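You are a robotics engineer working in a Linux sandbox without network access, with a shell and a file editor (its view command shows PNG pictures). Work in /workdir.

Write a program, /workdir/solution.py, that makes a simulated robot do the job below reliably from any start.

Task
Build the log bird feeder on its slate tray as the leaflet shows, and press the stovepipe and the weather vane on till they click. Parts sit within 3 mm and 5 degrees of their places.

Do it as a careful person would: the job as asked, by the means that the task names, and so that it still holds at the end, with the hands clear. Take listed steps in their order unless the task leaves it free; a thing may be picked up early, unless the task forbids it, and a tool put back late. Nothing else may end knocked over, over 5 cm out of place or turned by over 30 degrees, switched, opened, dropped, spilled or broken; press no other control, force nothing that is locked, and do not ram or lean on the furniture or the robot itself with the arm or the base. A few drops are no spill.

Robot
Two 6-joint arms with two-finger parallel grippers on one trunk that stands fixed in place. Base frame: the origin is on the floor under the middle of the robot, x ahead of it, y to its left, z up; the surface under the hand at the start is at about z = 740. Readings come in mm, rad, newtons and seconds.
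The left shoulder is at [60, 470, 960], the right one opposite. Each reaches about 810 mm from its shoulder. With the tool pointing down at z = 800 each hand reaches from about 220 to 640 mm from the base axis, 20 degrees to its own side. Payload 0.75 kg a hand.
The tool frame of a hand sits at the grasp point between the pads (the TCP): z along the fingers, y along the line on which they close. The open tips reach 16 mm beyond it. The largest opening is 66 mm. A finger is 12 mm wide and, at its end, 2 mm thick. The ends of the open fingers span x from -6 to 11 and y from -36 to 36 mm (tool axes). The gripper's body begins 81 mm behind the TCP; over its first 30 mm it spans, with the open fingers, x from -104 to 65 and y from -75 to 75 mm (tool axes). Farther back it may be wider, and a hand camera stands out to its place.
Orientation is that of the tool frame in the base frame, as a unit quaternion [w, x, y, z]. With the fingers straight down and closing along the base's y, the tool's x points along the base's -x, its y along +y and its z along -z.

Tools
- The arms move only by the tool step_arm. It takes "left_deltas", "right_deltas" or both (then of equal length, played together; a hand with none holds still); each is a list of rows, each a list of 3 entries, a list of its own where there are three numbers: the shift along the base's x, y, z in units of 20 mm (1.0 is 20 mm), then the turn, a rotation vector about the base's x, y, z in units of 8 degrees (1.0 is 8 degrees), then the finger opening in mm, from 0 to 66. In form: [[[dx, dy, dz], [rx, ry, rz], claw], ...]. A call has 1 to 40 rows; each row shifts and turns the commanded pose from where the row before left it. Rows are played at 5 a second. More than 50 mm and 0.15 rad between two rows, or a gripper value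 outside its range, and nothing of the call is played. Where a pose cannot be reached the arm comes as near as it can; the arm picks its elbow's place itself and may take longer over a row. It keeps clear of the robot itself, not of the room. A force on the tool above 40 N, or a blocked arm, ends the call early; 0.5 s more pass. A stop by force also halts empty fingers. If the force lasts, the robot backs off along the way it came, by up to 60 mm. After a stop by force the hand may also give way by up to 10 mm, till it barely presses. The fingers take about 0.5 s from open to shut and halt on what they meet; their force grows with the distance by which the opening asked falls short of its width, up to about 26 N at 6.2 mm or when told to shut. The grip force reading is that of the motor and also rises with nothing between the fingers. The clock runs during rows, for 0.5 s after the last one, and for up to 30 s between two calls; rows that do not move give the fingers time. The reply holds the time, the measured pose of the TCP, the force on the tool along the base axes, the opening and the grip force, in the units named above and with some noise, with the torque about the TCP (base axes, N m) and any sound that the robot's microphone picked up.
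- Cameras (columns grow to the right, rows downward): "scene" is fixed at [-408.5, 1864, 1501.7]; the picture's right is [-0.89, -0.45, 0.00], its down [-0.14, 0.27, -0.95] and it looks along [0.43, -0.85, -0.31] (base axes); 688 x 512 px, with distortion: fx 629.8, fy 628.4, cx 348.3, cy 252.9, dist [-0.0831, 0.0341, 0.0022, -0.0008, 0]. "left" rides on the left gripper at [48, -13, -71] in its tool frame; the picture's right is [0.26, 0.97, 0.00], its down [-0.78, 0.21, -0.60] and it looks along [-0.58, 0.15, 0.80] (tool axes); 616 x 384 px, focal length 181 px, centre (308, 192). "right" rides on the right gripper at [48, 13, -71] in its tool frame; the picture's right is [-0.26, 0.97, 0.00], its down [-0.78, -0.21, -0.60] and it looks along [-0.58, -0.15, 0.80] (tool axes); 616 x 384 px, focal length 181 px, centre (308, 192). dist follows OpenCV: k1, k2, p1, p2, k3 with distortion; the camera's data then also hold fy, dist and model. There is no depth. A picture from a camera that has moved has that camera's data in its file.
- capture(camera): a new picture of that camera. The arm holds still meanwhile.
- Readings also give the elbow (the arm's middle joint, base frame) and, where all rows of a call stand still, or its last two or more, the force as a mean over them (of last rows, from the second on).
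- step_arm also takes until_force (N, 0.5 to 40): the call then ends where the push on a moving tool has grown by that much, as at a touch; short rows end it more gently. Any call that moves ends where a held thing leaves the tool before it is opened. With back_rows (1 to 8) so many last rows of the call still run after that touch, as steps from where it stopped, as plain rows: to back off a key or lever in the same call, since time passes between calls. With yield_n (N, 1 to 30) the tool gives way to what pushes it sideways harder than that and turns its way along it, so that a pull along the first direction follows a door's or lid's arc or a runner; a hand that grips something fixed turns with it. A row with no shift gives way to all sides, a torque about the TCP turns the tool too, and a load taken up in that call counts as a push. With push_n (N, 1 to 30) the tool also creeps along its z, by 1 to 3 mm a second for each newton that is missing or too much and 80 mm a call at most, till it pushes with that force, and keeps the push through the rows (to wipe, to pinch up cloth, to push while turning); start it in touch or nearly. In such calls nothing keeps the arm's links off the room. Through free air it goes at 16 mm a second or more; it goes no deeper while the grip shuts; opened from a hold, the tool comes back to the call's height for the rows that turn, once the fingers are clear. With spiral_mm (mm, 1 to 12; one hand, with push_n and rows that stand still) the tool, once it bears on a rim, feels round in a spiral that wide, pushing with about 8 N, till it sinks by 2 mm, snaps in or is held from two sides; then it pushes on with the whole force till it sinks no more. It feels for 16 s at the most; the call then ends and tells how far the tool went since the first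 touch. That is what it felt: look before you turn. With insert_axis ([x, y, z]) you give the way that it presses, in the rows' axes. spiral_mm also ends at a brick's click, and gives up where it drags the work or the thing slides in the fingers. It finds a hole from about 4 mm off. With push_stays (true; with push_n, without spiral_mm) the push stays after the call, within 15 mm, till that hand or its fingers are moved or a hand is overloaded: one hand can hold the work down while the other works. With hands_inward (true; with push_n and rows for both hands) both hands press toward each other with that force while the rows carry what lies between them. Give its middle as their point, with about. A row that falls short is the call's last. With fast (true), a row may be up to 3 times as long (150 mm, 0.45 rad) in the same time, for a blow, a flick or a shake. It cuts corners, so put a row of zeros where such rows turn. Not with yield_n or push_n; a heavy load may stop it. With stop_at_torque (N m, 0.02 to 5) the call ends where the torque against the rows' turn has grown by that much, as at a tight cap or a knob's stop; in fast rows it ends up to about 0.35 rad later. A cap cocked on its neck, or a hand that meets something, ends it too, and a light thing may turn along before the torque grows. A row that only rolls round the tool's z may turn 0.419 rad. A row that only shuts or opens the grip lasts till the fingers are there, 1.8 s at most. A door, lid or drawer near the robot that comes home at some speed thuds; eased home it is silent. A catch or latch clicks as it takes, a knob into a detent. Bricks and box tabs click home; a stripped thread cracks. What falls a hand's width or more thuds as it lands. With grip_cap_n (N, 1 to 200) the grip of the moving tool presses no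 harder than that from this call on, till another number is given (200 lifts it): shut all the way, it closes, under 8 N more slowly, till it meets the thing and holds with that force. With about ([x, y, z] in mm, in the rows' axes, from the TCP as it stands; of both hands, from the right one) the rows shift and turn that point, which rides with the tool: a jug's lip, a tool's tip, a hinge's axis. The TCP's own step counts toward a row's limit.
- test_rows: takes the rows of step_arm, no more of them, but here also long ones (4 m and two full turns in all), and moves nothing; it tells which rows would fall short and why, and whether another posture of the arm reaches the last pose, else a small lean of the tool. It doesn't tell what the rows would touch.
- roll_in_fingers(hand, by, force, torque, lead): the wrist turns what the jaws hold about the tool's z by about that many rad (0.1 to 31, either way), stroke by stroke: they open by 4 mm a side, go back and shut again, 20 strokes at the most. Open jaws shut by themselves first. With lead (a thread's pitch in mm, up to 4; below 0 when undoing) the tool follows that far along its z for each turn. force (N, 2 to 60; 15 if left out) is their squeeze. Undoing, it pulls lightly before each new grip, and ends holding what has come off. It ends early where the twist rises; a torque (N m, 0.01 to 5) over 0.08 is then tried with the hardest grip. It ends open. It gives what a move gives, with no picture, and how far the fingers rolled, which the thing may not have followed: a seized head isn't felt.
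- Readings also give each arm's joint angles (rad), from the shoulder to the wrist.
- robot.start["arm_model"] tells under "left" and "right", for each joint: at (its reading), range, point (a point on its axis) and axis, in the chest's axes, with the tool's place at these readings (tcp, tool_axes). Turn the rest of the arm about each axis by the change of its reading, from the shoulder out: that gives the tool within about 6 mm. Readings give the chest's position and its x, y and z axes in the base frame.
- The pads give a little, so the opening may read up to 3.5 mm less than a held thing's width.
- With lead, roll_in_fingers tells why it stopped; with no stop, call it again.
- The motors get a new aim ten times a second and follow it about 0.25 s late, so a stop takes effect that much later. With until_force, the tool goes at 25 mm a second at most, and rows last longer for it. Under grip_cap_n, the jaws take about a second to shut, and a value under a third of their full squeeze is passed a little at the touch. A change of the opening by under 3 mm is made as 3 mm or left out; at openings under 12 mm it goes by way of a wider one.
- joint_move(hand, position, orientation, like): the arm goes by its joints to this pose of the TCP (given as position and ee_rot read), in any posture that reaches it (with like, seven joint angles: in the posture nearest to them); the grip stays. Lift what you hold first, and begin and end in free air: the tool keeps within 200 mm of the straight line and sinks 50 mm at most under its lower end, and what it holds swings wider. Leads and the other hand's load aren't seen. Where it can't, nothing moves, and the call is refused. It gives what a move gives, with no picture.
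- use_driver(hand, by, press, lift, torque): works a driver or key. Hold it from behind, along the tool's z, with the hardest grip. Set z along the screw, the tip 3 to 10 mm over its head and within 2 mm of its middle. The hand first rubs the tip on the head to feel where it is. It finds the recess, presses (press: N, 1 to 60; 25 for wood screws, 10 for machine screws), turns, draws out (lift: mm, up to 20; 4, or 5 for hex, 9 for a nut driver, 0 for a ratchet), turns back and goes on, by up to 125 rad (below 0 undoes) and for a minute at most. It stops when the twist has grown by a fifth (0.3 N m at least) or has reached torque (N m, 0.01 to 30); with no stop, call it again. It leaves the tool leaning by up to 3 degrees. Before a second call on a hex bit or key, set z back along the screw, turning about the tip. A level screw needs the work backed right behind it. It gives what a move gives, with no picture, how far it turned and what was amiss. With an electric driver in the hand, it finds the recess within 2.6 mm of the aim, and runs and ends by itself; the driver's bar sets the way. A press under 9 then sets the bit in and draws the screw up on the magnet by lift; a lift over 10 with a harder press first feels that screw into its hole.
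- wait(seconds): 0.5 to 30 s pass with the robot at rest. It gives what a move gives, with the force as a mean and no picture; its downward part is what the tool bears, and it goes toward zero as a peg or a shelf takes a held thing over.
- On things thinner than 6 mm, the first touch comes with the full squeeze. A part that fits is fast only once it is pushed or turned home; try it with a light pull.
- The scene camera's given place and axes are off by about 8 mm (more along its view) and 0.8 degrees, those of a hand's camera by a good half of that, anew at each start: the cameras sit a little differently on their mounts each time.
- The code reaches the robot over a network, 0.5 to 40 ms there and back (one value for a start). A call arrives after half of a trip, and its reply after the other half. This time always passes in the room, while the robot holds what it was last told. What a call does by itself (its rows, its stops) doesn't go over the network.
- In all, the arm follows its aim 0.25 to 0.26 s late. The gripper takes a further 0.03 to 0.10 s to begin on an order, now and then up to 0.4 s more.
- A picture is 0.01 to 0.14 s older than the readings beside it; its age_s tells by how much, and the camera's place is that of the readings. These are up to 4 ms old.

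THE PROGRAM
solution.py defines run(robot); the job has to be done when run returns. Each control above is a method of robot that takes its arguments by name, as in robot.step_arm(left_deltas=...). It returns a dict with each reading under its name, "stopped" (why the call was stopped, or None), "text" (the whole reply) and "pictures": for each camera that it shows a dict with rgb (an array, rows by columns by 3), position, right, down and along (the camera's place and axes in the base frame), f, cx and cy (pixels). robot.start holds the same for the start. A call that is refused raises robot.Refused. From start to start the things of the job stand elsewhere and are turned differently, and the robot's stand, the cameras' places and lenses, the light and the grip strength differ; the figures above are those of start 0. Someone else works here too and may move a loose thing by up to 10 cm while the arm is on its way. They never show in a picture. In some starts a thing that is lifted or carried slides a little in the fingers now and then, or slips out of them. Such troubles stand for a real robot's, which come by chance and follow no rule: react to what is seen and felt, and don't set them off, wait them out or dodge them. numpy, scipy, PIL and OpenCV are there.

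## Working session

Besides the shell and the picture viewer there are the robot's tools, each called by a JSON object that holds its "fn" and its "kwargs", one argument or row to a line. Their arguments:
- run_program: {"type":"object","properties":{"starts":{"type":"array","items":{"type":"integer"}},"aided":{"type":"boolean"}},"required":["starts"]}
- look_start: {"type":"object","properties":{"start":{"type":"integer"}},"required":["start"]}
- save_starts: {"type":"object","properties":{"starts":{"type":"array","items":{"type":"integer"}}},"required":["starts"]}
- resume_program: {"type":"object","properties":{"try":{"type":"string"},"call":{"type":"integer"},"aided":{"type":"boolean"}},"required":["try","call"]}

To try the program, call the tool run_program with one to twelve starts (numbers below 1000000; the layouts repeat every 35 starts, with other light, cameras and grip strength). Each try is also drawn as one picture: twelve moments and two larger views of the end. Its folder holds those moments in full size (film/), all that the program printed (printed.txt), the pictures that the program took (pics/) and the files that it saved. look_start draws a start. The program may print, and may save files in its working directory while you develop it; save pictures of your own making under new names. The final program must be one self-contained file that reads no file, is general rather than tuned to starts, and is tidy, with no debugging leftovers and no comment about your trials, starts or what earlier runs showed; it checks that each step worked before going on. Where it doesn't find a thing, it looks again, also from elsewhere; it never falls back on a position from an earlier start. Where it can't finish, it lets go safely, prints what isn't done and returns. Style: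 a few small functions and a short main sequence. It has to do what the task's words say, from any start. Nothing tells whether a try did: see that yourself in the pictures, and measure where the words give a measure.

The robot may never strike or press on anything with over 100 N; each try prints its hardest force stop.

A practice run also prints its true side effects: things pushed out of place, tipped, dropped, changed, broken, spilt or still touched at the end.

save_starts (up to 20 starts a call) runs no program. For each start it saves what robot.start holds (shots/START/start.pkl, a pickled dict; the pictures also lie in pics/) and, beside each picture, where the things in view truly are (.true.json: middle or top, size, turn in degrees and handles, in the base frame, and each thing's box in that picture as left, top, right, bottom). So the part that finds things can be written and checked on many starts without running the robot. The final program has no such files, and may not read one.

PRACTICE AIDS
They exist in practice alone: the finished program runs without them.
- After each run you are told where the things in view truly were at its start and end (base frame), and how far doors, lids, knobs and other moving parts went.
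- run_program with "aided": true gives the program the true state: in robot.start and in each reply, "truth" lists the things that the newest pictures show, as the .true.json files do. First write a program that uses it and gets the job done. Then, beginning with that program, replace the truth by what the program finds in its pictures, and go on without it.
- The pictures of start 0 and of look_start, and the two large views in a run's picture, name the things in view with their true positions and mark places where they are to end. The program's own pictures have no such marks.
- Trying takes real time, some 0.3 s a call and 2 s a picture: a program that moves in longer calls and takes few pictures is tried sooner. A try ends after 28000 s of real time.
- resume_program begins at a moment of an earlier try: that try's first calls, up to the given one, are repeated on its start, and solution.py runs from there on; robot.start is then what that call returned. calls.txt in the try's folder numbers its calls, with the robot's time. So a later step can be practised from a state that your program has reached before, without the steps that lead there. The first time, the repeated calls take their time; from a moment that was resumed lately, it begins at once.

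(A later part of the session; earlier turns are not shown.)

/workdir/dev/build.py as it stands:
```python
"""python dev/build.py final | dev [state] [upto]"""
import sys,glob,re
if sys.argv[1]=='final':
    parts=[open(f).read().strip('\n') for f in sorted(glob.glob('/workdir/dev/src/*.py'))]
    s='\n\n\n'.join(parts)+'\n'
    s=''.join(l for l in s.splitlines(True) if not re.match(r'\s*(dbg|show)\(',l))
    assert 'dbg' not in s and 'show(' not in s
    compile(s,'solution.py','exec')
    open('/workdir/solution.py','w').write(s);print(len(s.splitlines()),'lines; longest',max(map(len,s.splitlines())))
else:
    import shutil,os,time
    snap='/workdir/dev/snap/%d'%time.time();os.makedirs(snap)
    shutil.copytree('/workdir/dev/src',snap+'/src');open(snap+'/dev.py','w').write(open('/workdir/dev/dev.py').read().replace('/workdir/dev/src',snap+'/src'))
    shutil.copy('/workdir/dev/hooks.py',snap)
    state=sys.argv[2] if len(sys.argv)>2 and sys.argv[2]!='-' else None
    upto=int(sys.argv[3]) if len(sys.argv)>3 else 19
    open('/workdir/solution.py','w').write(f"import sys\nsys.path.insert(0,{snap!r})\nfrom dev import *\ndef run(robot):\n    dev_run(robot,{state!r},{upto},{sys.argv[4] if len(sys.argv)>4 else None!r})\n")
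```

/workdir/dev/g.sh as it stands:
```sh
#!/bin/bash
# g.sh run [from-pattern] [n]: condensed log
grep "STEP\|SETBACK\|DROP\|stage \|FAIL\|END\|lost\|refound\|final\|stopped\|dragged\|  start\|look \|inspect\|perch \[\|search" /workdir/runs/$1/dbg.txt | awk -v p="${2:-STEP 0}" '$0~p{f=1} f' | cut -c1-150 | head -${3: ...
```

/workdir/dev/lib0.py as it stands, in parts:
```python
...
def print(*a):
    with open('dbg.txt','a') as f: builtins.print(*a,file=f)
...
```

View /workdir/runs/036_start12/film.png

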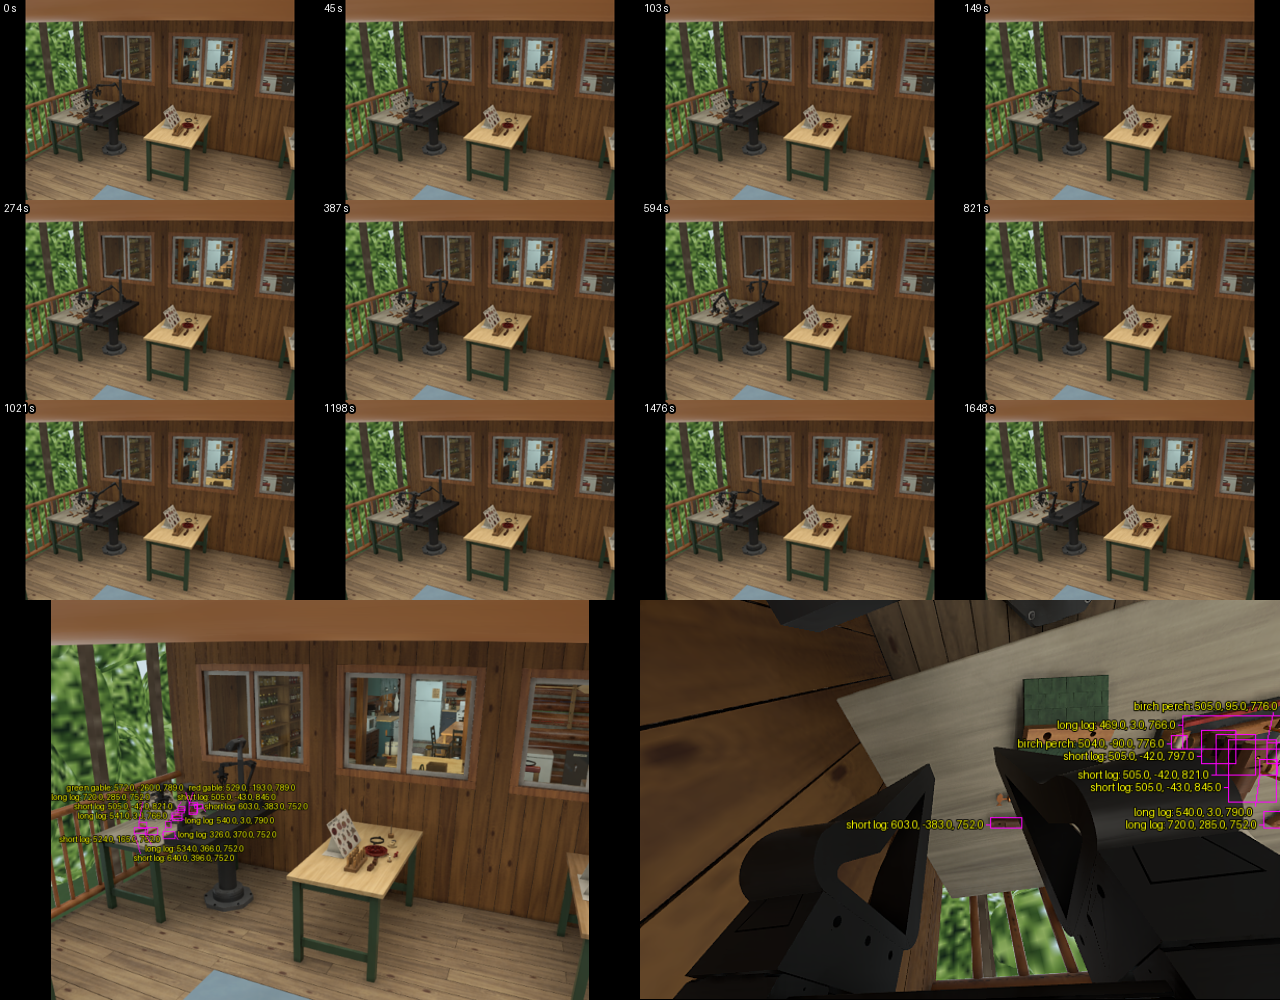

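View /workdir/runs/036_start14/film.png

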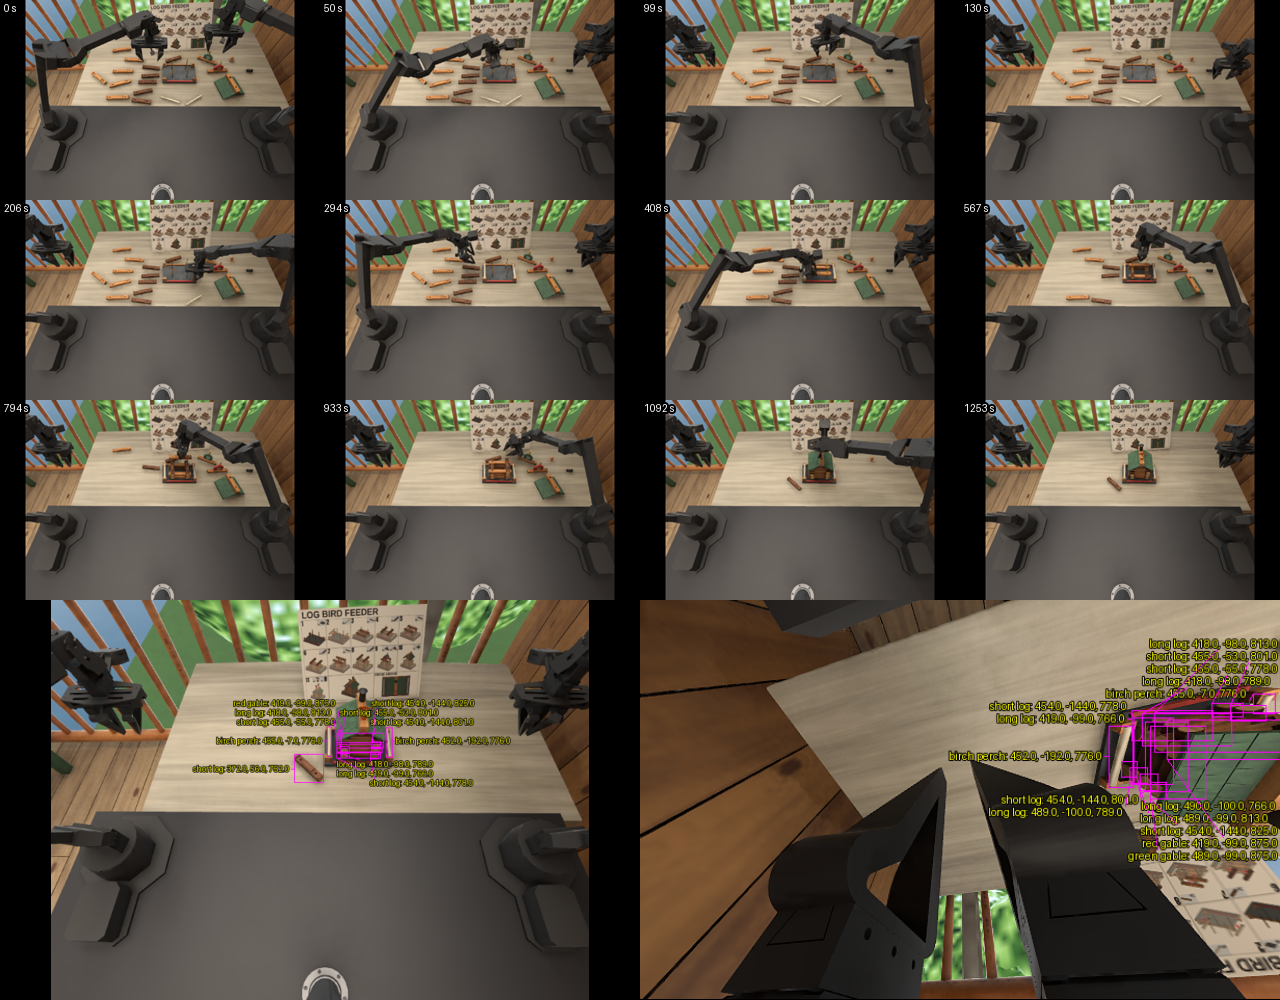

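```bash
cd /workdir/runs; ls 036_start12 036_start14; ls 036_start12/pics | wc -l; head -30 036_start14/calls.txt | cut -c1-200; cat 036_start14/printed.txt
```

```text
036_start12:
calls.txt
film
film.png
pics
printed.txt
solution.py

036_start14:
calls.txt
film
film.png
pics
printed.txt
solution.py
460
1 0.9 s joint_move
2 4.0 s step_arm
3 4.8 s joint_move
4 7.9 s step_arm
5 7.9 s capture
6 11.3 s step_arm
7 11.3 s capture
8 15.6 s step_arm
9 15.6 s capture
10 17.9 s step_arm
11 17.9 s capture
12 23.4 s step_arm
13 23.4 s capture
14 31.8 s step_arm
15 31.8 s capture
16 34.7 s step_arm
17 34.7 s capture
18 43.5 s step_arm
19 44.2 s step_arm
20 44.2 s capture
21 49.5 s step_arm
22 49.6 s capture
23 56.8 s step_arm
24 61.3 s step_arm
25 61.3 s capture
26 63.9 s step_arm
27 63.9 s capture
28 69.9 s step_arm
29 69.9 s capture
30 78.8 s step_arm
```

```bash
cd /workdir/runs; ls 036_start12/pics | head -8; ls 036_start12/pics | grep png | tr '\n' ' ' | cut -c1-1500; echo; grep -v "step_arm$\|capture$" 036_start14/calls.txt | head -20; grep -v "step_arm$\|capture$" 036_start12/calls.txt | head; cat 036_start12/pics/$(ls 036_start12/pics | grep json | sed -n 30p)
```

```text
000_left.json
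000_left.png
000_right.json
000_right.png
000_scene.json
000_scene.png
006_left.json
006_left.png
000_left.png 000_right.png 000_scene.png 006_left.png 009_left.png 012_left.png 015_left.png 017_left.png 021_left.png 024_left.png 028_right.png 031_right.png 034_right.png 037_right.png 039_right.png 043_right.png 046_right.png 050_left.png 053_left.png 055_left.png 058_left.png 060_left.png 063_left.png 067_right.png 069_right.png 072_right.png 074_right.png 076_right.png 079_right.png 081_right.png 084_right.png 087_right.png 089_right.png 091_right.png 094_right.png 096_right.png 098_right.png 101_right.png 103_right.png 108_left.png 110_left.png 113_left.png 115_left.png 117_left.png 119_left.png 124_right.png 130_right.png 132_right.png 139_right.png 146_right.png 150_left.png 154_left.png 157_left.png 163_left.png 172_left.png 174_left.png 179_left.png 181_left.png 183_left.png 185_left.png 193_left.png 195_left.png 201_right.png 205_right.png 208_right.png 210_right.png 212_right.png 214_right.png 216_right.png 219_right.png 221_right.png 223_right.png 225_right.png 228_left.png 231_left.png 233_left.png 235_left.png 237_left.png 239_left.png 242_left.png 247_left.png 249_left.png 251_left.png 253_left.png 260_left.png 268_left.png 276_left.png 278_left.png 283_left.png 288_left.png 291_left.png 293_left.png 295_left.png 304_left.png 306_left.png 308_left.png 315_left.png 317_left.png 319_left.png 321_left.png 328_left.png 332_right.png 339_right.png 341_right.png 343_right.png 345_right.png 354_right.png 356_right.png 360_right.png 367_right.png 371_right.png 373_ri

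1 0.9 s joint_move
3 4.8 s joint_move
94 229.9 s joint_move
103 241.9 s joint_move
1 0.9 s joint_move
3 6.2 s joint_move
407 849.1 s joint_move
539 1121.5 s joint_move
661 1369.9 s joint_move
719 1478.5 s joint_move
{"position": [252.8, -16.7, 993.1], "right": [-0.1398, 0.9898, -0.0273], "down": [0.7703, 0.126, 0.6251], "along": [0.6222, 0.0663, -0.7801], "f": 181.0, "cx": 308.0, "cy": 192.0, "age_s": 0.069}
```

```bash
cd /workdir; python dev/build.py dev; cat solution.py
```

```text
import sys
sys.path.insert(0,'/workdir/dev/snap/1798838975')
from dev import *
def run(robot):
    dev_run(robot,None,19,None)
```

{"fn": "run_program", "kwargs": {
  "starts": [12,14,1,10,20,26,33,17]
}}

```text
start 12: the program ran to its end; ended at 1300 s after 608 calls; force stops 0; side effects: none; picture: runs/037_start12/film.png
truly, at the start (base frame, mm): birch perch middle [300.0, -16.0, 746.0], turned -106.0 degrees; birch perch middle [363.0, -3.0, 746.0], turned 100.0 degrees; long log middle [326.0, 370.0, 752.0], turned -99.0 degrees; long log middle [379.0, 414.0, 752.0], turned -93.0 degrees; short log middle [327.0, 169.0, 752.0], turned -95.0 degrees; short log middle [382.0, 211.0, 752.0], turned -102.0 degrees; long log middle [427.0, 376.0, 752.0], turned -88.0 degrees; long log middle [479.0, 344.0, 752.0], turned -91.0 degrees; short log middle [434.0, 205.0, 752.0], turned -89.0 degrees; short log middle [524.0, 165.0, 752.0], turned 144.0 degrees; long log middle [534.0, 366.0, 752.0], turned -88.0 degrees; long log middle [720.0, 285.0, 752.0], turned 154.0 degrees; short log middle [559.0, 244.0, 752.0], turned -178.0 degrees; short log middle [640.0, 396.0, 752.0], turned -117.0 degrees; red gable middle [529.0, -193.0, 789.0], turned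 -89.0 degrees; green gable middle [572.0, -260.0, 789.0], turned -88.0 degrees
truly, at the end (base frame, mm): birch perch middle [503.0, -92.0, 776.0], turned 179.0 degrees; birch perch middle [506.0, 93.0, 776.0], turned 179.0 degrees; long log middle [469.0, 0.0, 789.0], turned 89.0 degrees; long log middle [540.0, -1.0, 766.0], turned -91.0 degrees; short log middle [505.0, -45.0, 778.0], turned 180.0 degrees; short log middle [504.0, 46.0, 778.0], turned 179.0 degrees; long log middle [540.0, -1.0, 789.0], turned -91.0 degrees; long log middle [469.0, 0.0, 766.0], turned -90.0 degrees; short log middle [504.0, -45.0, 801.0], turned -1.0 degrees; long log middle [540.0, 0.0, 813.0], turned -90.0 degrees; short log middle [503.0, -45.0, 825.0], turned 0.0 degrees; red gable middle [469.0, 0.0, 875.0], turned -90.0 degrees; shingled roof middle [503.0, 0.0, 882.0], turned -91.0 degrees; stovepipe middle [539.0, -1.0, 936.0], turned -163.0 degrees; fish weather vane middle [469.0, 0.0, 938.0], turned -91.0 degrees

start 14: the program ran to its end; ended at 1389 s after 656 calls; force stops 0; side effects: none; picture: runs/037_start14/film.png
truly, at the start (base frame, mm): birch perch middle [260.0, -176.0, 746.0], turned -57.0 degrees; birch perch middle [263.0, -40.0, 746.0], turned -109.0 degrees; long log middle [274.0, 268.0, 752.0], turned -88.0 degrees; long log middle [419.0, 414.0, 752.0], turned -129.0 degrees; short log middle [251.0, 126.0, 752.0], turned -98.0 degrees; short log middle [314.0, 121.0, 752.0], turned -76.0 degrees; long log middle [376.0, 270.0, 752.0], turned -72.0 degrees; long log middle [474.0, 266.0, 752.0], turned -89.0 degrees; short log middle [386.0, 98.0, 752.0], turned -89.0 degrees; short log middle [435.0,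 83.0, 752.0], turned -86.0 degrees; long log middle [575.0, 202.0, 752.0], turned 85.0 degrees; long log middle [680.0, 306.0, 752.0], turned 99.0 degrees; short log middle [504.0, 82.0, 752.0], turned -98.0 degrees; short log middle [580.0, -68.0, 752.0], turned 113.0 degrees; red gable middle [481.0, -354.0, 789.0], turned -84.0 degrees; green gable middle [573.0, -301.0, 789.0], turned -118.0 degrees
truly, at the end (base frame, mm): birch perch middle [455.0, -192.0, 776.0], turned 2.0 degrees; birch perch middle [448.0, -5.0, 776.0], turned 2.0 degrees; long log middle [416.0, -99.0, 789.0], turned 92.0 degrees; long log middle [416.0, -99.0, 766.0], turned -88.0 degrees; short log middle [454.0, -143.0, 825.0], turned -178.0 degrees; short log middle [453.0, -144.0, 778.0], turned -178.0 degrees; long log middle [486.0, -98.0, 766.0], turned 92.0 degrees; long log middle [487.0, -98.0, 789.0], turned 92.0 degrees; short log middle [454.0, -143.0, 801.0], turned -178.0 degrees; short log middle [450.0, -54.0, 801.0], turned 2.0 degrees; long log middle [487.0, -97.0, 813.0], turned 92.0 degrees; long log middle [417.0, -99.0, 813.0], turned 92.0 degrees; short log middle [450.0, -53.0, 778.0], turned 2.0 degrees; short log middle [451.0, -53.0, 825.0], turned -178.0 degrees; red gable middle [417.0, -99.0, 875.0], turned -88.0 degrees; shingled roof middle [453.0, -98.0, 882.0], turned -88.0 degrees

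start 1: the program ran to its end; ended at 3996 s after 1742 calls; force stops 0; side effects: none; picture: runs/037_start1/film.png
truly, at the start (base frame, mm): birch perch middle [304.0, -19.0, 746.0], turned 81.0 degrees; birch perch middle [363.0, 27.0, 746.0], turned -98.0 degrees; long log middle [322.0, 413.0, 752.0], turned -92.0 degrees; long log middle [363.0, 368.0, 752.0], turned -91.0 degrees; short log middle [313.0, 170.0, 752.0], turned 69.0 degrees; short log middle [385.0, 188.0, 752.0], turned -83.0 degrees; long log middle [434.0, 352.0, 752.0], turned -79.0 degrees; long log middle [546.0, 338.0, 752.0], turned -74.0 degrees; short log middle [485.0, 204.0, 752.0], turned -89.0 degrees; short log middle [637.0, 48.0, 752.0], turned -117.0 degrees; long log middle [713.0, 271.0, 752.0], turned 84.0 degrees; long log middle [638.0, 418.0, 752.0], turned 94.0 degrees; short log middle [565.0, 188.0, 752.0], turned 88.0 degrees; short log middle [618.0, 264.0, 752.0], turned -78.0 degrees; red gable middle [510.0, -197.0, 789.0], turned -88.0 degrees; green gable middle [580.0, -247.0, 789.0], turned -84.0 degrees
truly, at the end (base frame, mm): birch perch middle [505.0, 93.0, 776.0], turned 180.0 degrees; long log middle [539.0, 1.0, 790.0], turned 90.0 degrees; long log middle [469.0, 1.0, 766.0], turned 90.0 degrees; short log middle [505.0, -45.0, 778.0], turned 0.0 degrees; short log middle [504.0, 46.0, 778.0], turned 180.0 degrees; long log middle [469.0, 1.0, 790.0], turned 90.0 degrees; short log middle [503.0, -45.0, 802.0], turned 0.0 degrees; short log middle [637.0, 48.0, 752.0], turned -117.0 degrees; long log middle [470.0, 1.0, 814.0], turned 90.0 degrees; long log middle [539.0, 1.0, 814.0], turned 90.0 degrees; short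 log middle [504.0, 46.0, 802.0], turned 180.0 degrees; short log middle [618.0, 264.0, 752.0], turned -78.0 degrees; red gable middle [510.0, -197.0, 789.0], turned -88.0 degrees; green gable middle [580.0, -247.0, 789.0], turned -84.0 degrees; shingled roof middle [376.0, -265.0, 773.0], turned 140.0 degrees; stovepipe middle [367.0, -91.0, 751.0], turned 83.0 degrees
FAILURE no long log was found

start 10: the program ran to its end; ended at 1233 s after 605 calls; force stops 0; side effects: none; picture: runs/037_start10/film.png
truly, at the start (base frame, mm): birch perch middle [311.0, -148.0, 746.0], turned 1.0 degrees; birch perch middle [586.0, -78.0, 746.0], turned 94.0 degrees; long log middle [253.0, 333.0, 752.0], turned -74.0 degrees; long log middle [322.0, 391.0, 752.0], turned -83.0 degrees; short log middle [286.0, -46.0, 752.0], turned 79.0 degrees; short log middle [341.0, 160.0, 752.0], turned 91.0 degrees; long log middle [502.0, 371.0, 752.0], turned -94.0 degrees; long log middle [389.0, 359.0, 752.0], turned -95.0 degrees; short log middle [294.0, 191.0, 752.0], turned -91.0 degrees; short log middle [397.0, 202.0, 752.0], turned -77.0 degrees; long log middle [559.0, 379.0, 752.0], turned 89.0 degrees; long log middle [763.0, 288.0, 752.0], turned 57.0 degrees; short log middle [465.0, 195.0, 752.0], turned -89.0 degrees; short log middle [587.0, 179.0, 752.0], turned -36.0 degrees; red gable middle [530.0, -227.0, 789.0], turned -85.0 degrees; green gable middle [630.0, -141.0, 789.0], turned -92.0 degrees
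truly, at the end (base frame, mm): birch perch middle [456.0, -94.0, 776.0], turned 0.0 degrees; birch perch middle [455.0, 93.0, 776.0], turned 0.0 degrees; long log middle [421.0, -2.0, 789.0], turned 90.0 degrees; long log middle [491.0, -2.0, 789.0], turned 90.0 degrees; short log middle [456.0, -46.0, 778.0], turned 180.0 degrees; short log middle [456.0, 43.0, 801.0], turned 0.0 degrees; long log middle [421.0, 0.0, 766.0], turned -90.0 degrees; long log middle [491.0, 0.0, 766.0], turned -90.0 degrees; short log middle [456.0, -46.0, 825.0], turned 180.0 degrees; short log middle [456.0, -46.0, 801.0], turned 0.0 degrees; long log middle [421.0, -1.0, 813.0], turned 90.0 degrees; long log middle [491.0, -1.0, 813.0], turned -90.0 degrees; short log middle [456.0, 43.0, 778.0], turned 0.0 degrees; short log middle [456.0, 44.0, 825.0], turned 0.0 degrees; red gable middle [421.0, -1.0, 875.0], turned 90.0 degrees; green gable middle [490.0, 0.0, 875.0], turned -90.0 degrees

start 20: the program ran to its end; ended at 1396 s after 639 calls; force stops 0; side effects: none; picture: runs/037_start20/film.png
truly, at the start (base frame, mm): birch perch middle [341.0, 32.0, 746.0], turned 73.0 degrees; birch perch middle [393.0, 33.0, 746.0], turned -95.0 degrees; long log middle [311.0, 430.0, 752.0], turned -97.0 degrees; long log middle [389.0, 398.0, 752.0], turned -86.0 degrees; short log middle [318.0, 171.0, 752.0], turned -91.0 degrees; short log middle [383.0, 248.0, 752.0], turned -97.0 degrees; long log middle [436.0, 458.0, 752.0], turned -93.0 degrees; long log middle [489.0, 426.0, 752.0], turned -96.0 degrees; short log middle [657.0, 226.0, 752.0], turned 83.0 degrees; short log middle [648.0, 38.0, 752.0], turned 62.0 degrees; long log middle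 [621.0, 459.0, 752.0], turned 27.0 degrees; long log middle [703.0, 324.0, 752.0], turned -179.0 degrees; short log middle [458.0, 253.0, 752.0], turned -122.0 degrees; short log middle [583.0, 305.0, 752.0], turned -78.0 degrees; red gable middle [516.0, -188.0, 789.0], turned -89.0 degrees; green gable middle [580.0, -179.0, 789.0], turned -88.0 degrees
truly, at the end (base frame, mm): birch perch middle [505.0, -43.0, 776.0], turned 0.0 degrees; birch perch middle [505.0, 143.0, 776.0], turned 0.0 degrees; long log middle [540.0, 50.0, 813.0], turned 90.0 degrees; long log middle [541.0, 49.0, 789.0], turned 90.0 degrees; short log middle [505.0, 4.0, 778.0], turned 180.0 degrees; short log middle [504.0, 96.0, 801.0], turned 180.0 degrees; long log middle [470.0, 50.0, 766.0], turned -90.0 degrees; long log middle [541.0, 49.0, 766.0], turned -90.0 degrees; short log middle [505.0, 5.0, 825.0], turned 179.0 degrees; short log middle [505.0, 95.0, 825.0], turned 179.0 degrees; long log middle [470.0, 51.0, 789.0], turned -90.0 degrees; long log middle [470.0, 50.0, 813.0], turned 90.0 degrees; short log middle [505.0, 5.0, 801.0], turned 0.0 degrees; short log middle [504.0, 94.0, 778.0], turned 0.0 degrees; red gable middle [469.0, 49.0, 875.0], turned -90.0 degrees; green gable middle [539.0, 51.0, 875.0], turned 90.0 degrees

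start 26: the program ran to its end; ended at 1453 s after 686 calls; force stops 0; side effects: none; picture: runs/037_start26/film.png
truly, at the start (base frame, mm): birch perch middle [291.0, -111.0, 746.0], turned -54.0 degrees; birch perch middle [568.0, -76.0, 746.0], turned 82.0 degrees; long log middle [260.0, 345.0, 752.0], turned -71.0 degrees; long log middle [336.0, 413.0, 752.0], turned 86.0 degrees; short log middle [262.0, 86.0, 752.0], turned -77.0 degrees; short log middle [337.0, 150.0, 752.0], turned -97.0 degrees; long log middle [392.0, 389.0, 752.0], turned 85.0 degrees; long log middle [440.0, 332.0, 752.0], turned -92.0 degrees; short log middle [384.0, 155.0, 752.0], turned -89.0 degrees; short log middle [538.0, 138.0, 752.0], turned -123.0 degrees; long log middle [494.0, 287.0, 752.0], turned -90.0 degrees; long log middle [540.0, 355.0, 752.0], turned -92.0 degrees; short log middle [755.0, 335.0, 752.0], turned 75.0 degrees; short log middle [612.0, 141.0, 752.0], turned 92.0 degrees; red gable middle [432.0, -262.0, 789.0], turned -88.0 degrees; green gable middle [526.0, -314.0, 789.0], turned -114.0 degrees
truly, at the end (base frame, mm): birch perch middle [454.0, -143.0, 776.0], turned -180.0 degrees; birch perch middle [455.0, 43.0, 776.0], turned 180.0 degrees; long log middle [490.0, -49.0, 813.0], turned 90.0 degrees; long log middle [421.0, -50.0, 813.0], turned -90.0 degrees; short log middle [456.0, -95.0, 778.0], turned -180.0 degrees; short log middle [456.0, -5.0, 778.0], turned 180.0 degrees; long log middle [490.0, -51.0, 766.0], turned 89.0 degrees; long log middle [420.0, -51.0, 766.0], turned -90.0 degrees; short log middle [455.0, -94.0, 801.0], turned -180.0 degrees; short log middle [455.0, -5.0, 801.0],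 turned -180.0 degrees; long log middle [421.0, -49.0, 789.0], turned -90.0 degrees; long log middle [491.0, -49.0, 789.0], turned -90.0 degrees; short log middle [455.0, -5.0, 825.0], turned 180.0 degrees; short log middle [456.0, -96.0, 825.0], turned 0.0 degrees; red gable middle [420.0, -51.0, 875.0], turned 90.0 degrees; shingled roof middle [455.0, -51.0, 882.0], turned -90.0 degrees

start 33: the program ran to its end; ended at 1224 s after 587 calls; force stops 0; side effects: none; picture: runs/037_start33/film.png
truly, at the start (base frame, mm): birch perch middle [240.0, -58.0, 746.0], turned 87.0 degrees; birch perch middle [332.0, -46.0, 746.0], turned 117.0 degrees; long log middle [243.0, 300.0, 752.0], turned -85.0 degrees; long log middle [296.0, 405.0, 752.0], turned -88.0 degrees; short log middle [293.0, 120.0, 752.0], turned 160.0 degrees; short log middle [307.0, 224.0, 752.0], turned -91.0 degrees; long log middle [375.0, 406.0, 752.0], turned -90.0 degrees; long log middle [427.0, 403.0, 752.0], turned -89.0 degrees; short log middle [388.0, 261.0, 752.0], turned -98.0 degrees; short log middle [569.0, 222.0, 752.0], turned -75.0 degrees; long log middle [494.0, 362.0, 752.0], turned 95.0 degrees; long log middle [566.0, 503.0, 752.0], turned 105.0 degrees; short log middle [738.0, 332.0, 752.0], turned -83.0 degrees; short log middle [582.0, 61.0, 752.0], turned -118.0 degrees; red gable middle [456.0, -150.0, 789.0], turned -90.0 degrees; green gable middle [579.0, -167.0, 789.0], turned -97.0 degrees
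truly, at the end (base frame, mm): birch perch middle [455.0, 141.0, 776.0], turned 1.0 degrees; birch perch middle [456.0, -44.0, 776.0], turned -179.0 degrees; long log middle [421.0, 47.0, 813.0], turned -90.0 degrees; long log middle [491.0, 48.0, 813.0], turned 90.0 degrees; short log middle [455.0, 93.0, 778.0], turned 0.0 degrees; short log middle [457.0, 3.0, 801.0], turned -180.0 degrees; long log middle [421.0, 47.0, 789.0], turned 91.0 degrees; long log middle [491.0, 48.0, 789.0], turned -89.0 degrees; short log middle [456.0, 93.0, 801.0], turned -180.0 degrees; short log middle [455.0, 3.0, 778.0], turned 1.0 degrees; long log middle [490.0, 48.0, 766.0], turned 90.0 degrees; long log middle [420.0, 47.0, 766.0], turned 91.0 degrees; short log middle [456.0, 93.0, 825.0], turned -179.0 degrees; short log middle [456.0, 3.0, 825.0], turned 1.0 degrees; red gable middle [420.0, 47.0, 875.0], turned -90.0 degrees; shingled roof middle [455.0, 47.0, 882.0], turned -90.0 degrees

start 17: the program ran to its end; ended at 1321 s after 617 calls; force stops 0; side effects: none; picture: runs/037_start17/film.png
truly, at the start (base frame, mm): birch perch middle [272.0, -56.0, 746.0], turned -71.0 degrees; birch perch middle [339.0, -47.0, 746.0], turned -105.0 degrees; long log middle [451.0, 389.0, 752.0], turned 110.0 degrees; long log middle [662.0, 358.0, 752.0], turned 55.0 degrees; short log middle [309.0, 122.0, 752.0], turned -83.0 degrees; short log middle [339.0, 274.0, 752.0], turned -87.0 degrees; long log middle [278.0, 359.0, 752.0], turned -96.0 degrees; long log middle [497.0, 202.0, 752.0], turned 75.0 degrees; short log middle [388.0, 235.0, 752.0], turned -85.0 degrees; short log middle [441.0, 192.0, 752.0], turned -90.0 degrees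; long log middle [361.0, 455.0, 752.0], turned 93.0 degrees; long log middle [630.0, 185.0, 752.0], turned -89.0 degrees; short log middle [603.0, -156.0, 752.0], turned 108.0 degrees; short log middle [569.0, 185.0, 752.0], turned -87.0 degrees; red gable middle [449.0, -207.0, 789.0], turned -93.0 degrees; green gable middle [509.0, -210.0, 789.0], turned -97.0 degrees
truly, at the end (base frame, mm): birch perch middle [454.0, -92.0, 776.0], turned -180.0 degrees; birch perch middle [456.0, 93.0, 776.0], turned 180.0 degrees; long log middle [420.0, 1.0, 766.0], turned -90.0 degrees; long log middle [490.0, 0.0, 813.0], turned -90.0 degrees; short log middle [456.0, -44.0, 778.0], turned 180.0 degrees; short log middle [456.0, 44.0, 801.0], turned 180.0 degrees; long log middle [421.0, 1.0, 789.0], turned 90.0 degrees; long log middle [491.0, 1.0, 766.0], turned 90.0 degrees; short log middle [456.0, 45.0, 778.0], turned 180.0 degrees; short log middle [456.0, -45.0, 801.0], turned 0.0 degrees; long log middle [490.0, 1.0, 789.0], turned 90.0 degrees; long log middle [421.0, -1.0, 813.0], turned -90.0 degrees; short log middle [456.0, 45.0, 825.0], turned 0.0 degrees; short log middle [455.0, -45.0, 825.0], turned 0.0 degrees; red gable middle [421.0, -1.0, 875.0], turned -90.0 degrees; green gable middle [491.0, -1.0, 875.0], turned -90.0 degrees
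```

```bash
cd /workdir; for s in 12 14 1 10 20 26 33 17; do echo "== $s"; grep "SETBACK\|FAIL\|END\|final\|dragged\|lost\|stopped" runs/037_start$s/dbg.txt | cut -c1-130 | uniq -c | head -22; done
```

```text
== 12
      1       [256] stopped=stopped in row 7 (left hand): the held thing left the tool; the commanded pose is now the measured one
      1   SETBACK stopped in row 7 (left hand): the held thing left the tool; the commanded pose is now the measured one
      1       [363] stopped=stopped in row 6 (left hand): the held thing left the tool; the commanded pose is now the measured one
      1   SETBACK stopped in row 6 (left hand): the held thing left the tool; the commanded pose is now the measured one
      1   SETBACK the roof is not on its pins
      1   SETBACK the pipe is not on its pins
      1 END call 601 t 1898 cpu 113
      1   final roof 0.91 [-0.3 0.5 -0.1 -0.9 -0.1 -0.0]
      1   final pipe 0.37 [0.2 -0.1 0.1 0.0 -0.8 0.2]
      1   final vane 0.88 [-0.3 -0.4 0.2 -0.5 1.2 -0.5]
      1   final roof 0.87 [-0.4 -0.2 -0.2 0.4 -0.2 -0.1]
      1   final pipe 0.63 [0.1 0.1 -0.5 -0.4 0.5 -0.1]
      1   final vane 0.84 [0.5 -0.4 -0.2 -0.1 0.0 0.4]
== 14
      1     lost long log [419.6 416.1 751.4]
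      1   SETBACK the long log is not where it was
      2   SETBACK the short log is not on its pins
      1   SETBACK the short log is not where it was
      2   SETBACK the vane has moved
      1 END call 649 t 2036 cpu 134
      1   final roof 0.89 [0.7 -0.7 -1.0 0.7 -0.4 0.1]
      1   final pipe 0.58 [-0.2 -0.4 -0.7 -0.0 0.4 0.0]
      1   final vane 0.69 [-0.3 -0.2 -0.2 -0.4 -0.2 -0.3]
      1   final roof 0.86 [-0.1 -0.7 0.6 1.1 -0.5 0.1]
      1   final pipe 0.63 [-0.0 0.2 -0.7 -0.2 0.5 -0.0]
      1   final vane 0.79 [0.5 -0.1 -0.5 0.0 -0.4 1.3]
== 1
      1     lost long log [429.9 353.5 751.6]
      1   SETBACK the long log is not where it was
      1   SETBACK a pose was out of reach
      1     lost long log [235.9 -553.6 751.8]
      1   SETBACK the long log is not where it was
      1     lost long log [449.9 -24.4 826.4]
      1   SETBACK the long log is not where it was
      1     lost long log [478.0 -649.1 754.5]
      1   SETBACK the long log is not where it was
      1     lost long log [361.4 -640.2 762.3]
      1   SETBACK the long log is not where it was
      1     lost long log [237.7 -320.6 751.3]
      1   SETBACK the long log is not where it was
      1     lost long log [452.6 -20.1 828.5]
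      1   SETBACK the long log is not where it was
      1     lost long log [409.8 -638.2 762.4]
      1   SETBACK the long log is not where it was
      1     lost long log [410.6 -637.1 763.1]
      1   SETBACK the long log is not where it was
      1     lost long log [789.5 -639.9 762.6]
      1   SETBACK the long log is not where it was
      1     lost long log [362.8 -649.4 754.6]
== 10
      1   SETBACK the long log has moved
      1   SETBACK the long log is not where it was
      1   SETBACK the pipe did not go on
      1   SETBACK the vane has moved
      1 END call 599 t 2253 cpu 113
      1   final roof 0.84 [-0.4 0.5 0.2 -0.7 -0.4 0.4]
      1   final pipe 0.55 [-0.5 -0.6 -0.9 -0.2 0.6 -0.1]
      1   final vane 0.88 [-0.6 -0.4 0.2 -0.5 0.4 -0.1]
      1   final roof 0.85 [-0.1 -0.1 -0.5 0.6 -0.4 -0.1]
      1   final pipe 0.80 [-0.4 0.6 -1.2 -0.3 -0.1 0.1]
      1   final vane 0.74 [0.3 -0.7 -0.2 -0.7 -0.8 0.3]
== 20
      1     dragged [-5.1 39.7 0.0] [-0.0 -0.9 3.6 -0.1 -0.4 -0.1]
      1   SETBACK the long log is not where it was
      2   SETBACK the short log is not on its pins
      1   SETBACK the pipe has moved
      1   SETBACK the vane is not on its pins
      1 END call 633 t 2282 cpu 139
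      1   final roof 0.90 [-0.7 0.5 0.4 -0.5 -0.4 0.2]
      1   final pipe 0.48 [0.4 -0.5 3.2 0.4 -0.2 -0.1]
      1   final vane 0.92 [-0.2 -0.3 0.4 -0.7 0.5 -0.1]
      1   final roof 0.79 [-0.4 -0.1 -0.4 0.7 -0.5 -0.1]
      1   final pipe 0.68 [0.1 -0.1 -0.8 -0.0 0.4 0.1]
      1   final vane 0.74 [0.4 -0.7 -0.2 -0.7 -0.7 0.0]
== 26
      1   SETBACK the short log is not where it was
      2   SETBACK the short log did not go on
      1   SETBACK the short log is not where it was
      1   SETBACK the pipe is not on its pins
      1 END call 679 t 2390 cpu 130
      1   final roof 0.88 [0.1 0.6 0.2 -0.9 -0.1 -0.1]
      1   final pipe 0.84 [0.3 -0.3 -0.2 -0.3 0.0 0.0]
      1   final vane 0.83 [-0.2 0.0 0.1 -0.6 0.3 -0.5]
      1   final roof 0.83 [0.1 -0.8 0.3 0.8 -0.2 -0.1]
      1   final pipe 0.80 [0.2 -0.1 -0.7 -0.1 0.0 0.2]
      1   final vane 0.78 [0.5 -0.1 -0.3 -0.1 -0.1 -0.2]
== 33
      1   SETBACK the short log has moved
      1   SETBACK the short log is not where it was
      1 END call 581 t 1964 cpu 124
      1   final roof 0.93 [0.0 0.7 0.1 -1.2 0.0 -0.2]
      1   final pipe 0.50 [0.2 -0.6 1.1 0.3 1.2 -0.1]
      1   final vane 0.67 [-0.4 -0.1 -0.1 -0.4 0.1 -1.6]
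      1   final roof 0.81 [0.0 -0.5 0.1 0.6 0.0 0.0]
      1   final pipe 0.52 [-0.2 -0.5 -0.3 0.3 0.5 0.0]
      1   final vane 0.48 [0.2 0.1 -0.0 -0.7 -0.4 -1.1]
== 17
      1   SETBACK the perch does not lie in its cradles
      1   SETBACK the long log was taken badly
      1 END call 611 t 1719 cpu 117
      1   final roof 0.84 [-0.1 0.6 0.3 -1.0 -0.4 0.1]
      1   final pipe 0.55 [-0.3 -0.2 0.3 0.3 0.8 -0.1]
      1   final vane 0.83 [-0.4 -0.1 -0.1 -0.4 0.3 -1.2]
      1   final roof 0.90 [0.1 -0.4 0.0 0.3 -0.2 0.0]
      1   final pipe 0.69 [0.2 -0.0 -0.4 -0.1 0.7 0.0]
      1   final vane 0.89 [0.5 -0.1 0.0 -0.2 -0.3 -0.5]
```

```bash
cd /workdir; cat dev/sh.py dev/z.py; dev/g.sh 037_start1 "STEP 0" 400 | awk '/STEP 10/{f=1} f' | head -70
```

```text
import sys,glob,cv2,numpy as np
run=glob.glob(f'/workdir/runs/{sys.argv[1]}')[0]
fs=[f for p in sys.argv[2:] for f in sorted(glob.glob(f'{run}/shown/*{p}*.jpg'))]
ims=[cv2.imread(f) for f in fs];c=2 if len(ims)<=6 else 3
if c==3: ims=[cv2.resize(i,None,fx=.8,fy=.8,interpolation=cv2.INTER_AREA) for i in ims]
while len(ims)%c: ims.append(ims[0]*0)
cv2.imwrite('/tmp/a.png',np.vstack([np.hstack(ims[i:i+c]) for i in range(0,len(ims),c)]))
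import sys; sys.path.insert(0,'/workdir/dev')
from dev import *
def zoom(path,s=4,half=(80,60),overlay=True):
    v,T,O=load_shown(path);c=v.pixels(T[-1].heart)
    x0,y0=int(np.clip(c[0]-half[0],0,616-2*half[0])),int(np.clip(c[1]-half[1],0,384-2*half[1]))
    return draw(v,T if overlay else [],O,s=s,roi=(x0,y0,x0+2*half[0],y0+2*half[1]),gain=1.15,text=path[-18:-4])
if __name__=='__main__':
    o=sys.argv[1]=='o'
    fs=[f for p in sys.argv[2:] for f in sorted(glob.glob('/workdir/runs/%s/shown/*%s*.pkl'%tuple(p.split(':'))))]
    sheet([zoom(f,s=2.4,half=(90,90),overlay=o) for f in fs],3)
STEP 10 long log call 289 t 766 cpu 69
  start long log [632.5 421.4 752.2] left cost 3.4 grasp 0.7 direct
    look 1.07 [-0.1 0.5 0.2 -0.1 -0.2 0.0]
    inspect 0.93 [0.0 0.9 -0.4 -0.3 -1.1 0.7]
STEP 11 long log call 310 t 833 cpu 73
  start long log [709.4 274.6 751.4] left cost 10.8 grasp 4.1 staged
    look 1.03 [1.0 0.9 0.9 -0.0 -0.2 0.4]
  SETBACK a pose was out of reach
   search long log 14 ((0.53 (236.00 -554.00)) (0.45 (285.00 -641.00)))
  start long log [235.9 -553.6 751.8] right cost 4.5 grasp 2.1 direct
    look 0.25 [1.3 -2.6 2.4 0.2 -0.1 -0.1]
    refound long log [241.7 -584.6 756.5] 0.21
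    lost long log [235.9 -553.6 751.8]
  SETBACK the long log is not where it was
   search long log 1 ((0.22 (229.00 -594.00)))
   search long log 1 ((0.21 (231.00 -499.00)))
   search long log 14 ((0.38 (236.00 -546.00)) (0.35 (283.00 -643.00)))
   search long log 14 ((0.47 (450.00 -24.00)) (0.38 (540.00 59.00)))
  start long log [449.9 -24.4 826.4] left cost 16.0 grasp 4.6 staged
    look 0.21 [2.3 -1.5 8.0 -43.0 0.3 0.2]
    refound long log [468.3 -34.4 857.7] 0.27
    lost long log [449.9 -24.4 826.4]
  SETBACK the long log is not where it was
   search long log 1 ((0.47 (459.00 37.00)) (0.31 (502.00 161.00)))
   search long log 1 ((0.40 (628.00 51.00)) (0.38 (459.00 94.00)))
   search long log 14 ((0.38 (236.00 -544.00)) (0.39 (237.00 -234.00)))
   search long log 14 ((0.32 (455.00 -25.00)) (0.37 (540.00 60.00)))
   search long log 14 ((0.52 (478.00 -649.00)) (0.35 (237.00 -318.00)))
  start long log [478.0 -649.1 754.5] right cost 3.5 grasp 0.9 direct
    look 0.37 [1.0 1.8 -1.3 -0.0 0.3 0.3]
    refound long log [424.3 -649.4 759.2] 0.29
    lost long log [478.0 -649.1 754.5]
  SETBACK the long log is not where it was
   search long log 1 ()
   search long log 1 ()
   search long log 14 ((0.41 (345.00 -651.00)) (0.32 (236.00 -545.00)))
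   search long log 14 ((0.40 (238.00 -232.00)) (0.37 (542.00 -50.00)))
   search long log 14 ((0.52 (361.00 -640.00)) (0.39 (801.00 -642.00)))
  start long log [361.4 -640.2 762.3] right cost 9.9 grasp 4.9 staged
    look 0.29 [-2.5 1.8 -7.6 4.2 4.2 0.1]
    refound long log [241.8 -566.8 752.2] 0.39
    lost long log [361.4 -640.2 762.3]
  SETBACK the long log is not where it was
   search long log 1 ()
   search long log 1 ()
   search long log 14 ((0.43 (237.00 -549.00)) (0.40 (237.00 -235.00)))
   search long log 14 ((0.39 (452.00 -17.00)) (0.39 (543.00 -50.00)))
   search long log 14 ((0.43 (238.00 -321.00)) (0.38 (788.00 -642.00)))
  start long log [237.7 -320.6 751.3] right cost 6.4 grasp 2.1 direct
    look 0.18 [0.8 0.9 -0.0 -45.0 -0.0 0.1]
    refound long log [237.5 -397.9 752.2] 0.45
    lost long log [237.7 -320.6 751.3]
  SETBACK the long log is not where it was
   search long log 1 ((0.36 (379.00 -647.00)) (0.45 (386.00 -238.00)))
   search long log 1 ((0.32 (353.00 -284.00)) (0.20 (237.00 -377.00)))
   search long log 14 ((0.41 (236.00 -546.00)) (0.37 (568.00 -651.00)))
   search long log 14 ((0.43 (453.00 -20.00)) (0.36 (541.00 -47.00)))
  start long log [452.6 -20.1 828.5] left cost 16.0 grasp 4.7 staged
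    look 0.34 [3.4 6.0 12.0 -48.0 -0.8 7.5]
    refound long log [466.4 -33.8 843.1] 0.22
    lost long log [452.6 -20.1 828.5]
  SETBACK the long log is not where it was
   search long log 1 ((0.43 (463.00 36.00)) (0.26 (506.00 154.00)))
   search long log 1 ((0.34 (628.00 51.00)) (0.32 (528.00 39.00)))
   search long log 14 ((0.42 (236.00 -548.00)) (0.40 (571.00 -650.00)))
   search long log 14 ((0.41 (540.00 -49.00)) (0.25 (451.00 -32.00)))
   search long log 14 ((0.55 (410.00 -638.00)) (0.42 (499.00 -636.00)))
  start long log [409.8 -638.2 762.4] right cost 0.5 grasp 0.2 direct
    look 0.25 [0.0 16.6 2.7 -7.8 -4.6 1.7]
    lost long log [409.8 -638.2 762.4]
```

```bash
cd /workdir; awk '/STEP 11/{f=1} f' runs/037_start1/dbg.txt | head -22 | cut -c1-250; ls runs/037_start1/shown | awk '$0>"0305"' | grep jpg | head -12 | tr '\n' ' '
```

```text
STEP 11 long log call 310 t 833 cpu 73
  start long log [709.4 274.6 751.4] left cost 10.8 grasp 4.1 staged
    look 1.03 [1.0 0.9 0.9 -0.0 -0.2 0.4]
      settle [2.7 -1.9 -1.0]
      settle [0.6 -1.3 -0.9]
    gap 25.20 [0.6 -0.5 -0.7 0.1 0.2 -0.2]
    load 0.98 [0.5 -1.0 0.7 -0.8 -0.5 -0.0]
    load 1.04 [0.0 0.8 -0.2 3.7 0.0 -0.8]
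    sight 1.03 [-1.4 0.1 -0.3 -0.1 0.0 -0.2]
    load 1.01 [0.0 0.1 0.0 0.5 0.0 -0.1]
    sight 0.84 [-0.0 0.8 -0.4 -0.2 0.1 -0.1]
    load 1.02 [-1.2 -0.3 0.3 -1.4 4.8 -0.0]
    sight 0.80 [0.5 0.1 -0.5 -0.2 0.1 0.2]
      thread 0 [0.0 0.0 -8.0] [-1.6 -0.4 -3.2]
      thread 1 [1.1 0.3 -8.0] [-0.8 -0.3 -4.2]
      thread 2 [1.4 0.4 -8.0] [-1.7 -0.5 -5.1]
    load 0.84 [-1.4 -0.7 0.4 -3.1 7.1 1.2]
    sight 0.81 [0.1 0.3 -0.5 -0.2 0.1 -0.1]
    threaded [-0.7 2.5 -4.9 -3.4 -6.3 3.0]
      lower [1.3 -3.3 25.3 -1.5 -0.9 0.6]
      lower [2.5 -4.1 21.7 -2.1 -1.3 0.7]
      lower [2.9 -4.3 20.4 -2.1 -1.3 0.5]
0310_inspect.jpg 0310_sight.jpg 0312_pick.jpg 0317_load.jpg 0319_load.jpg 0319_sight.jpg 0321_load.jpg 0321_sight.jpg 0323_load.jpg 0323_sight.jpg 0326_load.jpg 0326_sight.jpg 
```

View /workdir/runs/037_start1/film.png

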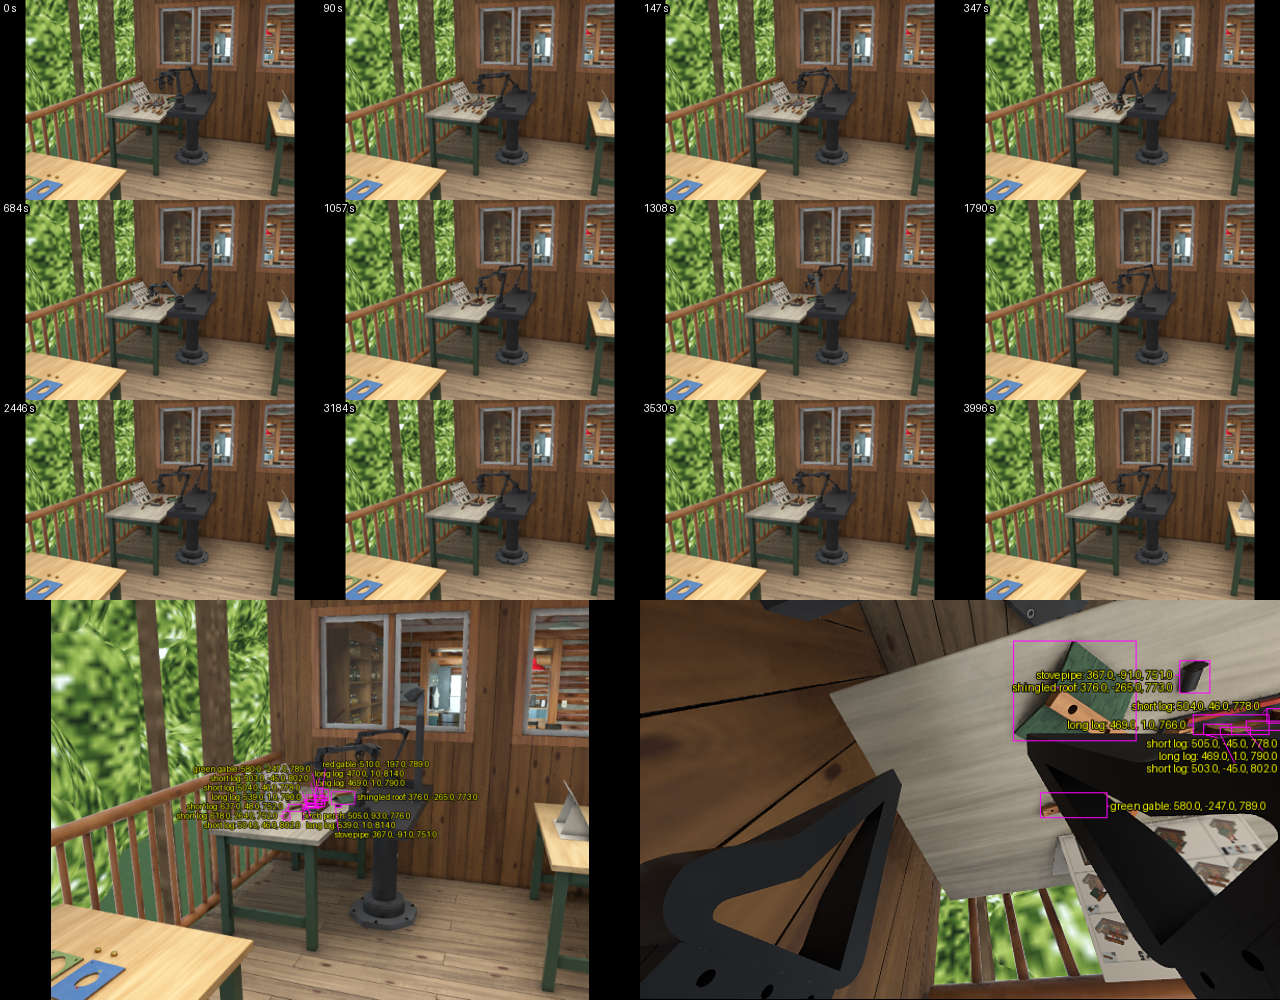

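```bash
cd /workdir; awk '/STEP 11/{f=1} f' runs/037_start1/dbg.txt | sed -n 22,27p | cut -c1-350
cat > dev/raw.py <<'E'
import sys,glob,cv2,numpy as np,os
run=sys.argv[1];a,b=int(sys.argv[2]),int(sys.argv[3])
fs=sorted([f for f in glob.glob(f'/workdir/runs/{run}/pics/*.png') if a<=int(os.path.basename(f).split('_')[0])<=b],key=lambda f:int(os.path.basename(f).split('_')[0]))
ims=[]
for f in fs:
    im=np.ascontiguousarray(np.clip(cv2.imread(f)[0:290,128:488][::-1,::-1]*1.3,0,255).astype(np.uint8));cv2.putText(im,os.path.basename(f)[:-4],(5,18),0,.55,(0,255,255),1,cv2.LINE_AA);ims.append(im)
c=4
while len(ims)%c: ims.append(ims[0]*0)
cv2.imwrite('/tmp/a.png',np.vstack([np.hstack(ims[i:i+c]) for i in range(0,len(ims),c)]));print(len(fs))
E
awk '$2>800 && $2<940' runs/036_start14/calls.txt | grep capture | awk '{printf "%s@%s ",$1,$2}'; python dev/raw.py 036_start14 385 435
```

```text
      lower [2.9 -4.3 20.4 -2.1 -1.3 0.5]
      lower [4.1 -4.2 18.7 -2.1 -1.3 0.3]
      lower [4.2 -4.2 18.5 -1.8 -1.6 0.3]
      [332] left hand out of reach, approached as far as the arm can=row 1 (row 1: the arm can't take that pose from this posture; short by 0.0 mm and 0.052 rad)
  SETBACK a pose was out of reach
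   search long log 14 ((0.53 (236.00 -554.00)) (0.45 (285.00 -641.00)))
350@809.4 353@819.3 360@828.3 362@834.1 364@836.0 366@838.0 368@839.9 375@857.5 377@863.5 383@871.9 385@877.5 391@898.1 395@904.6 397@911.3 399@913.4 401@915.5 406@925.7 408@933.1 14
```

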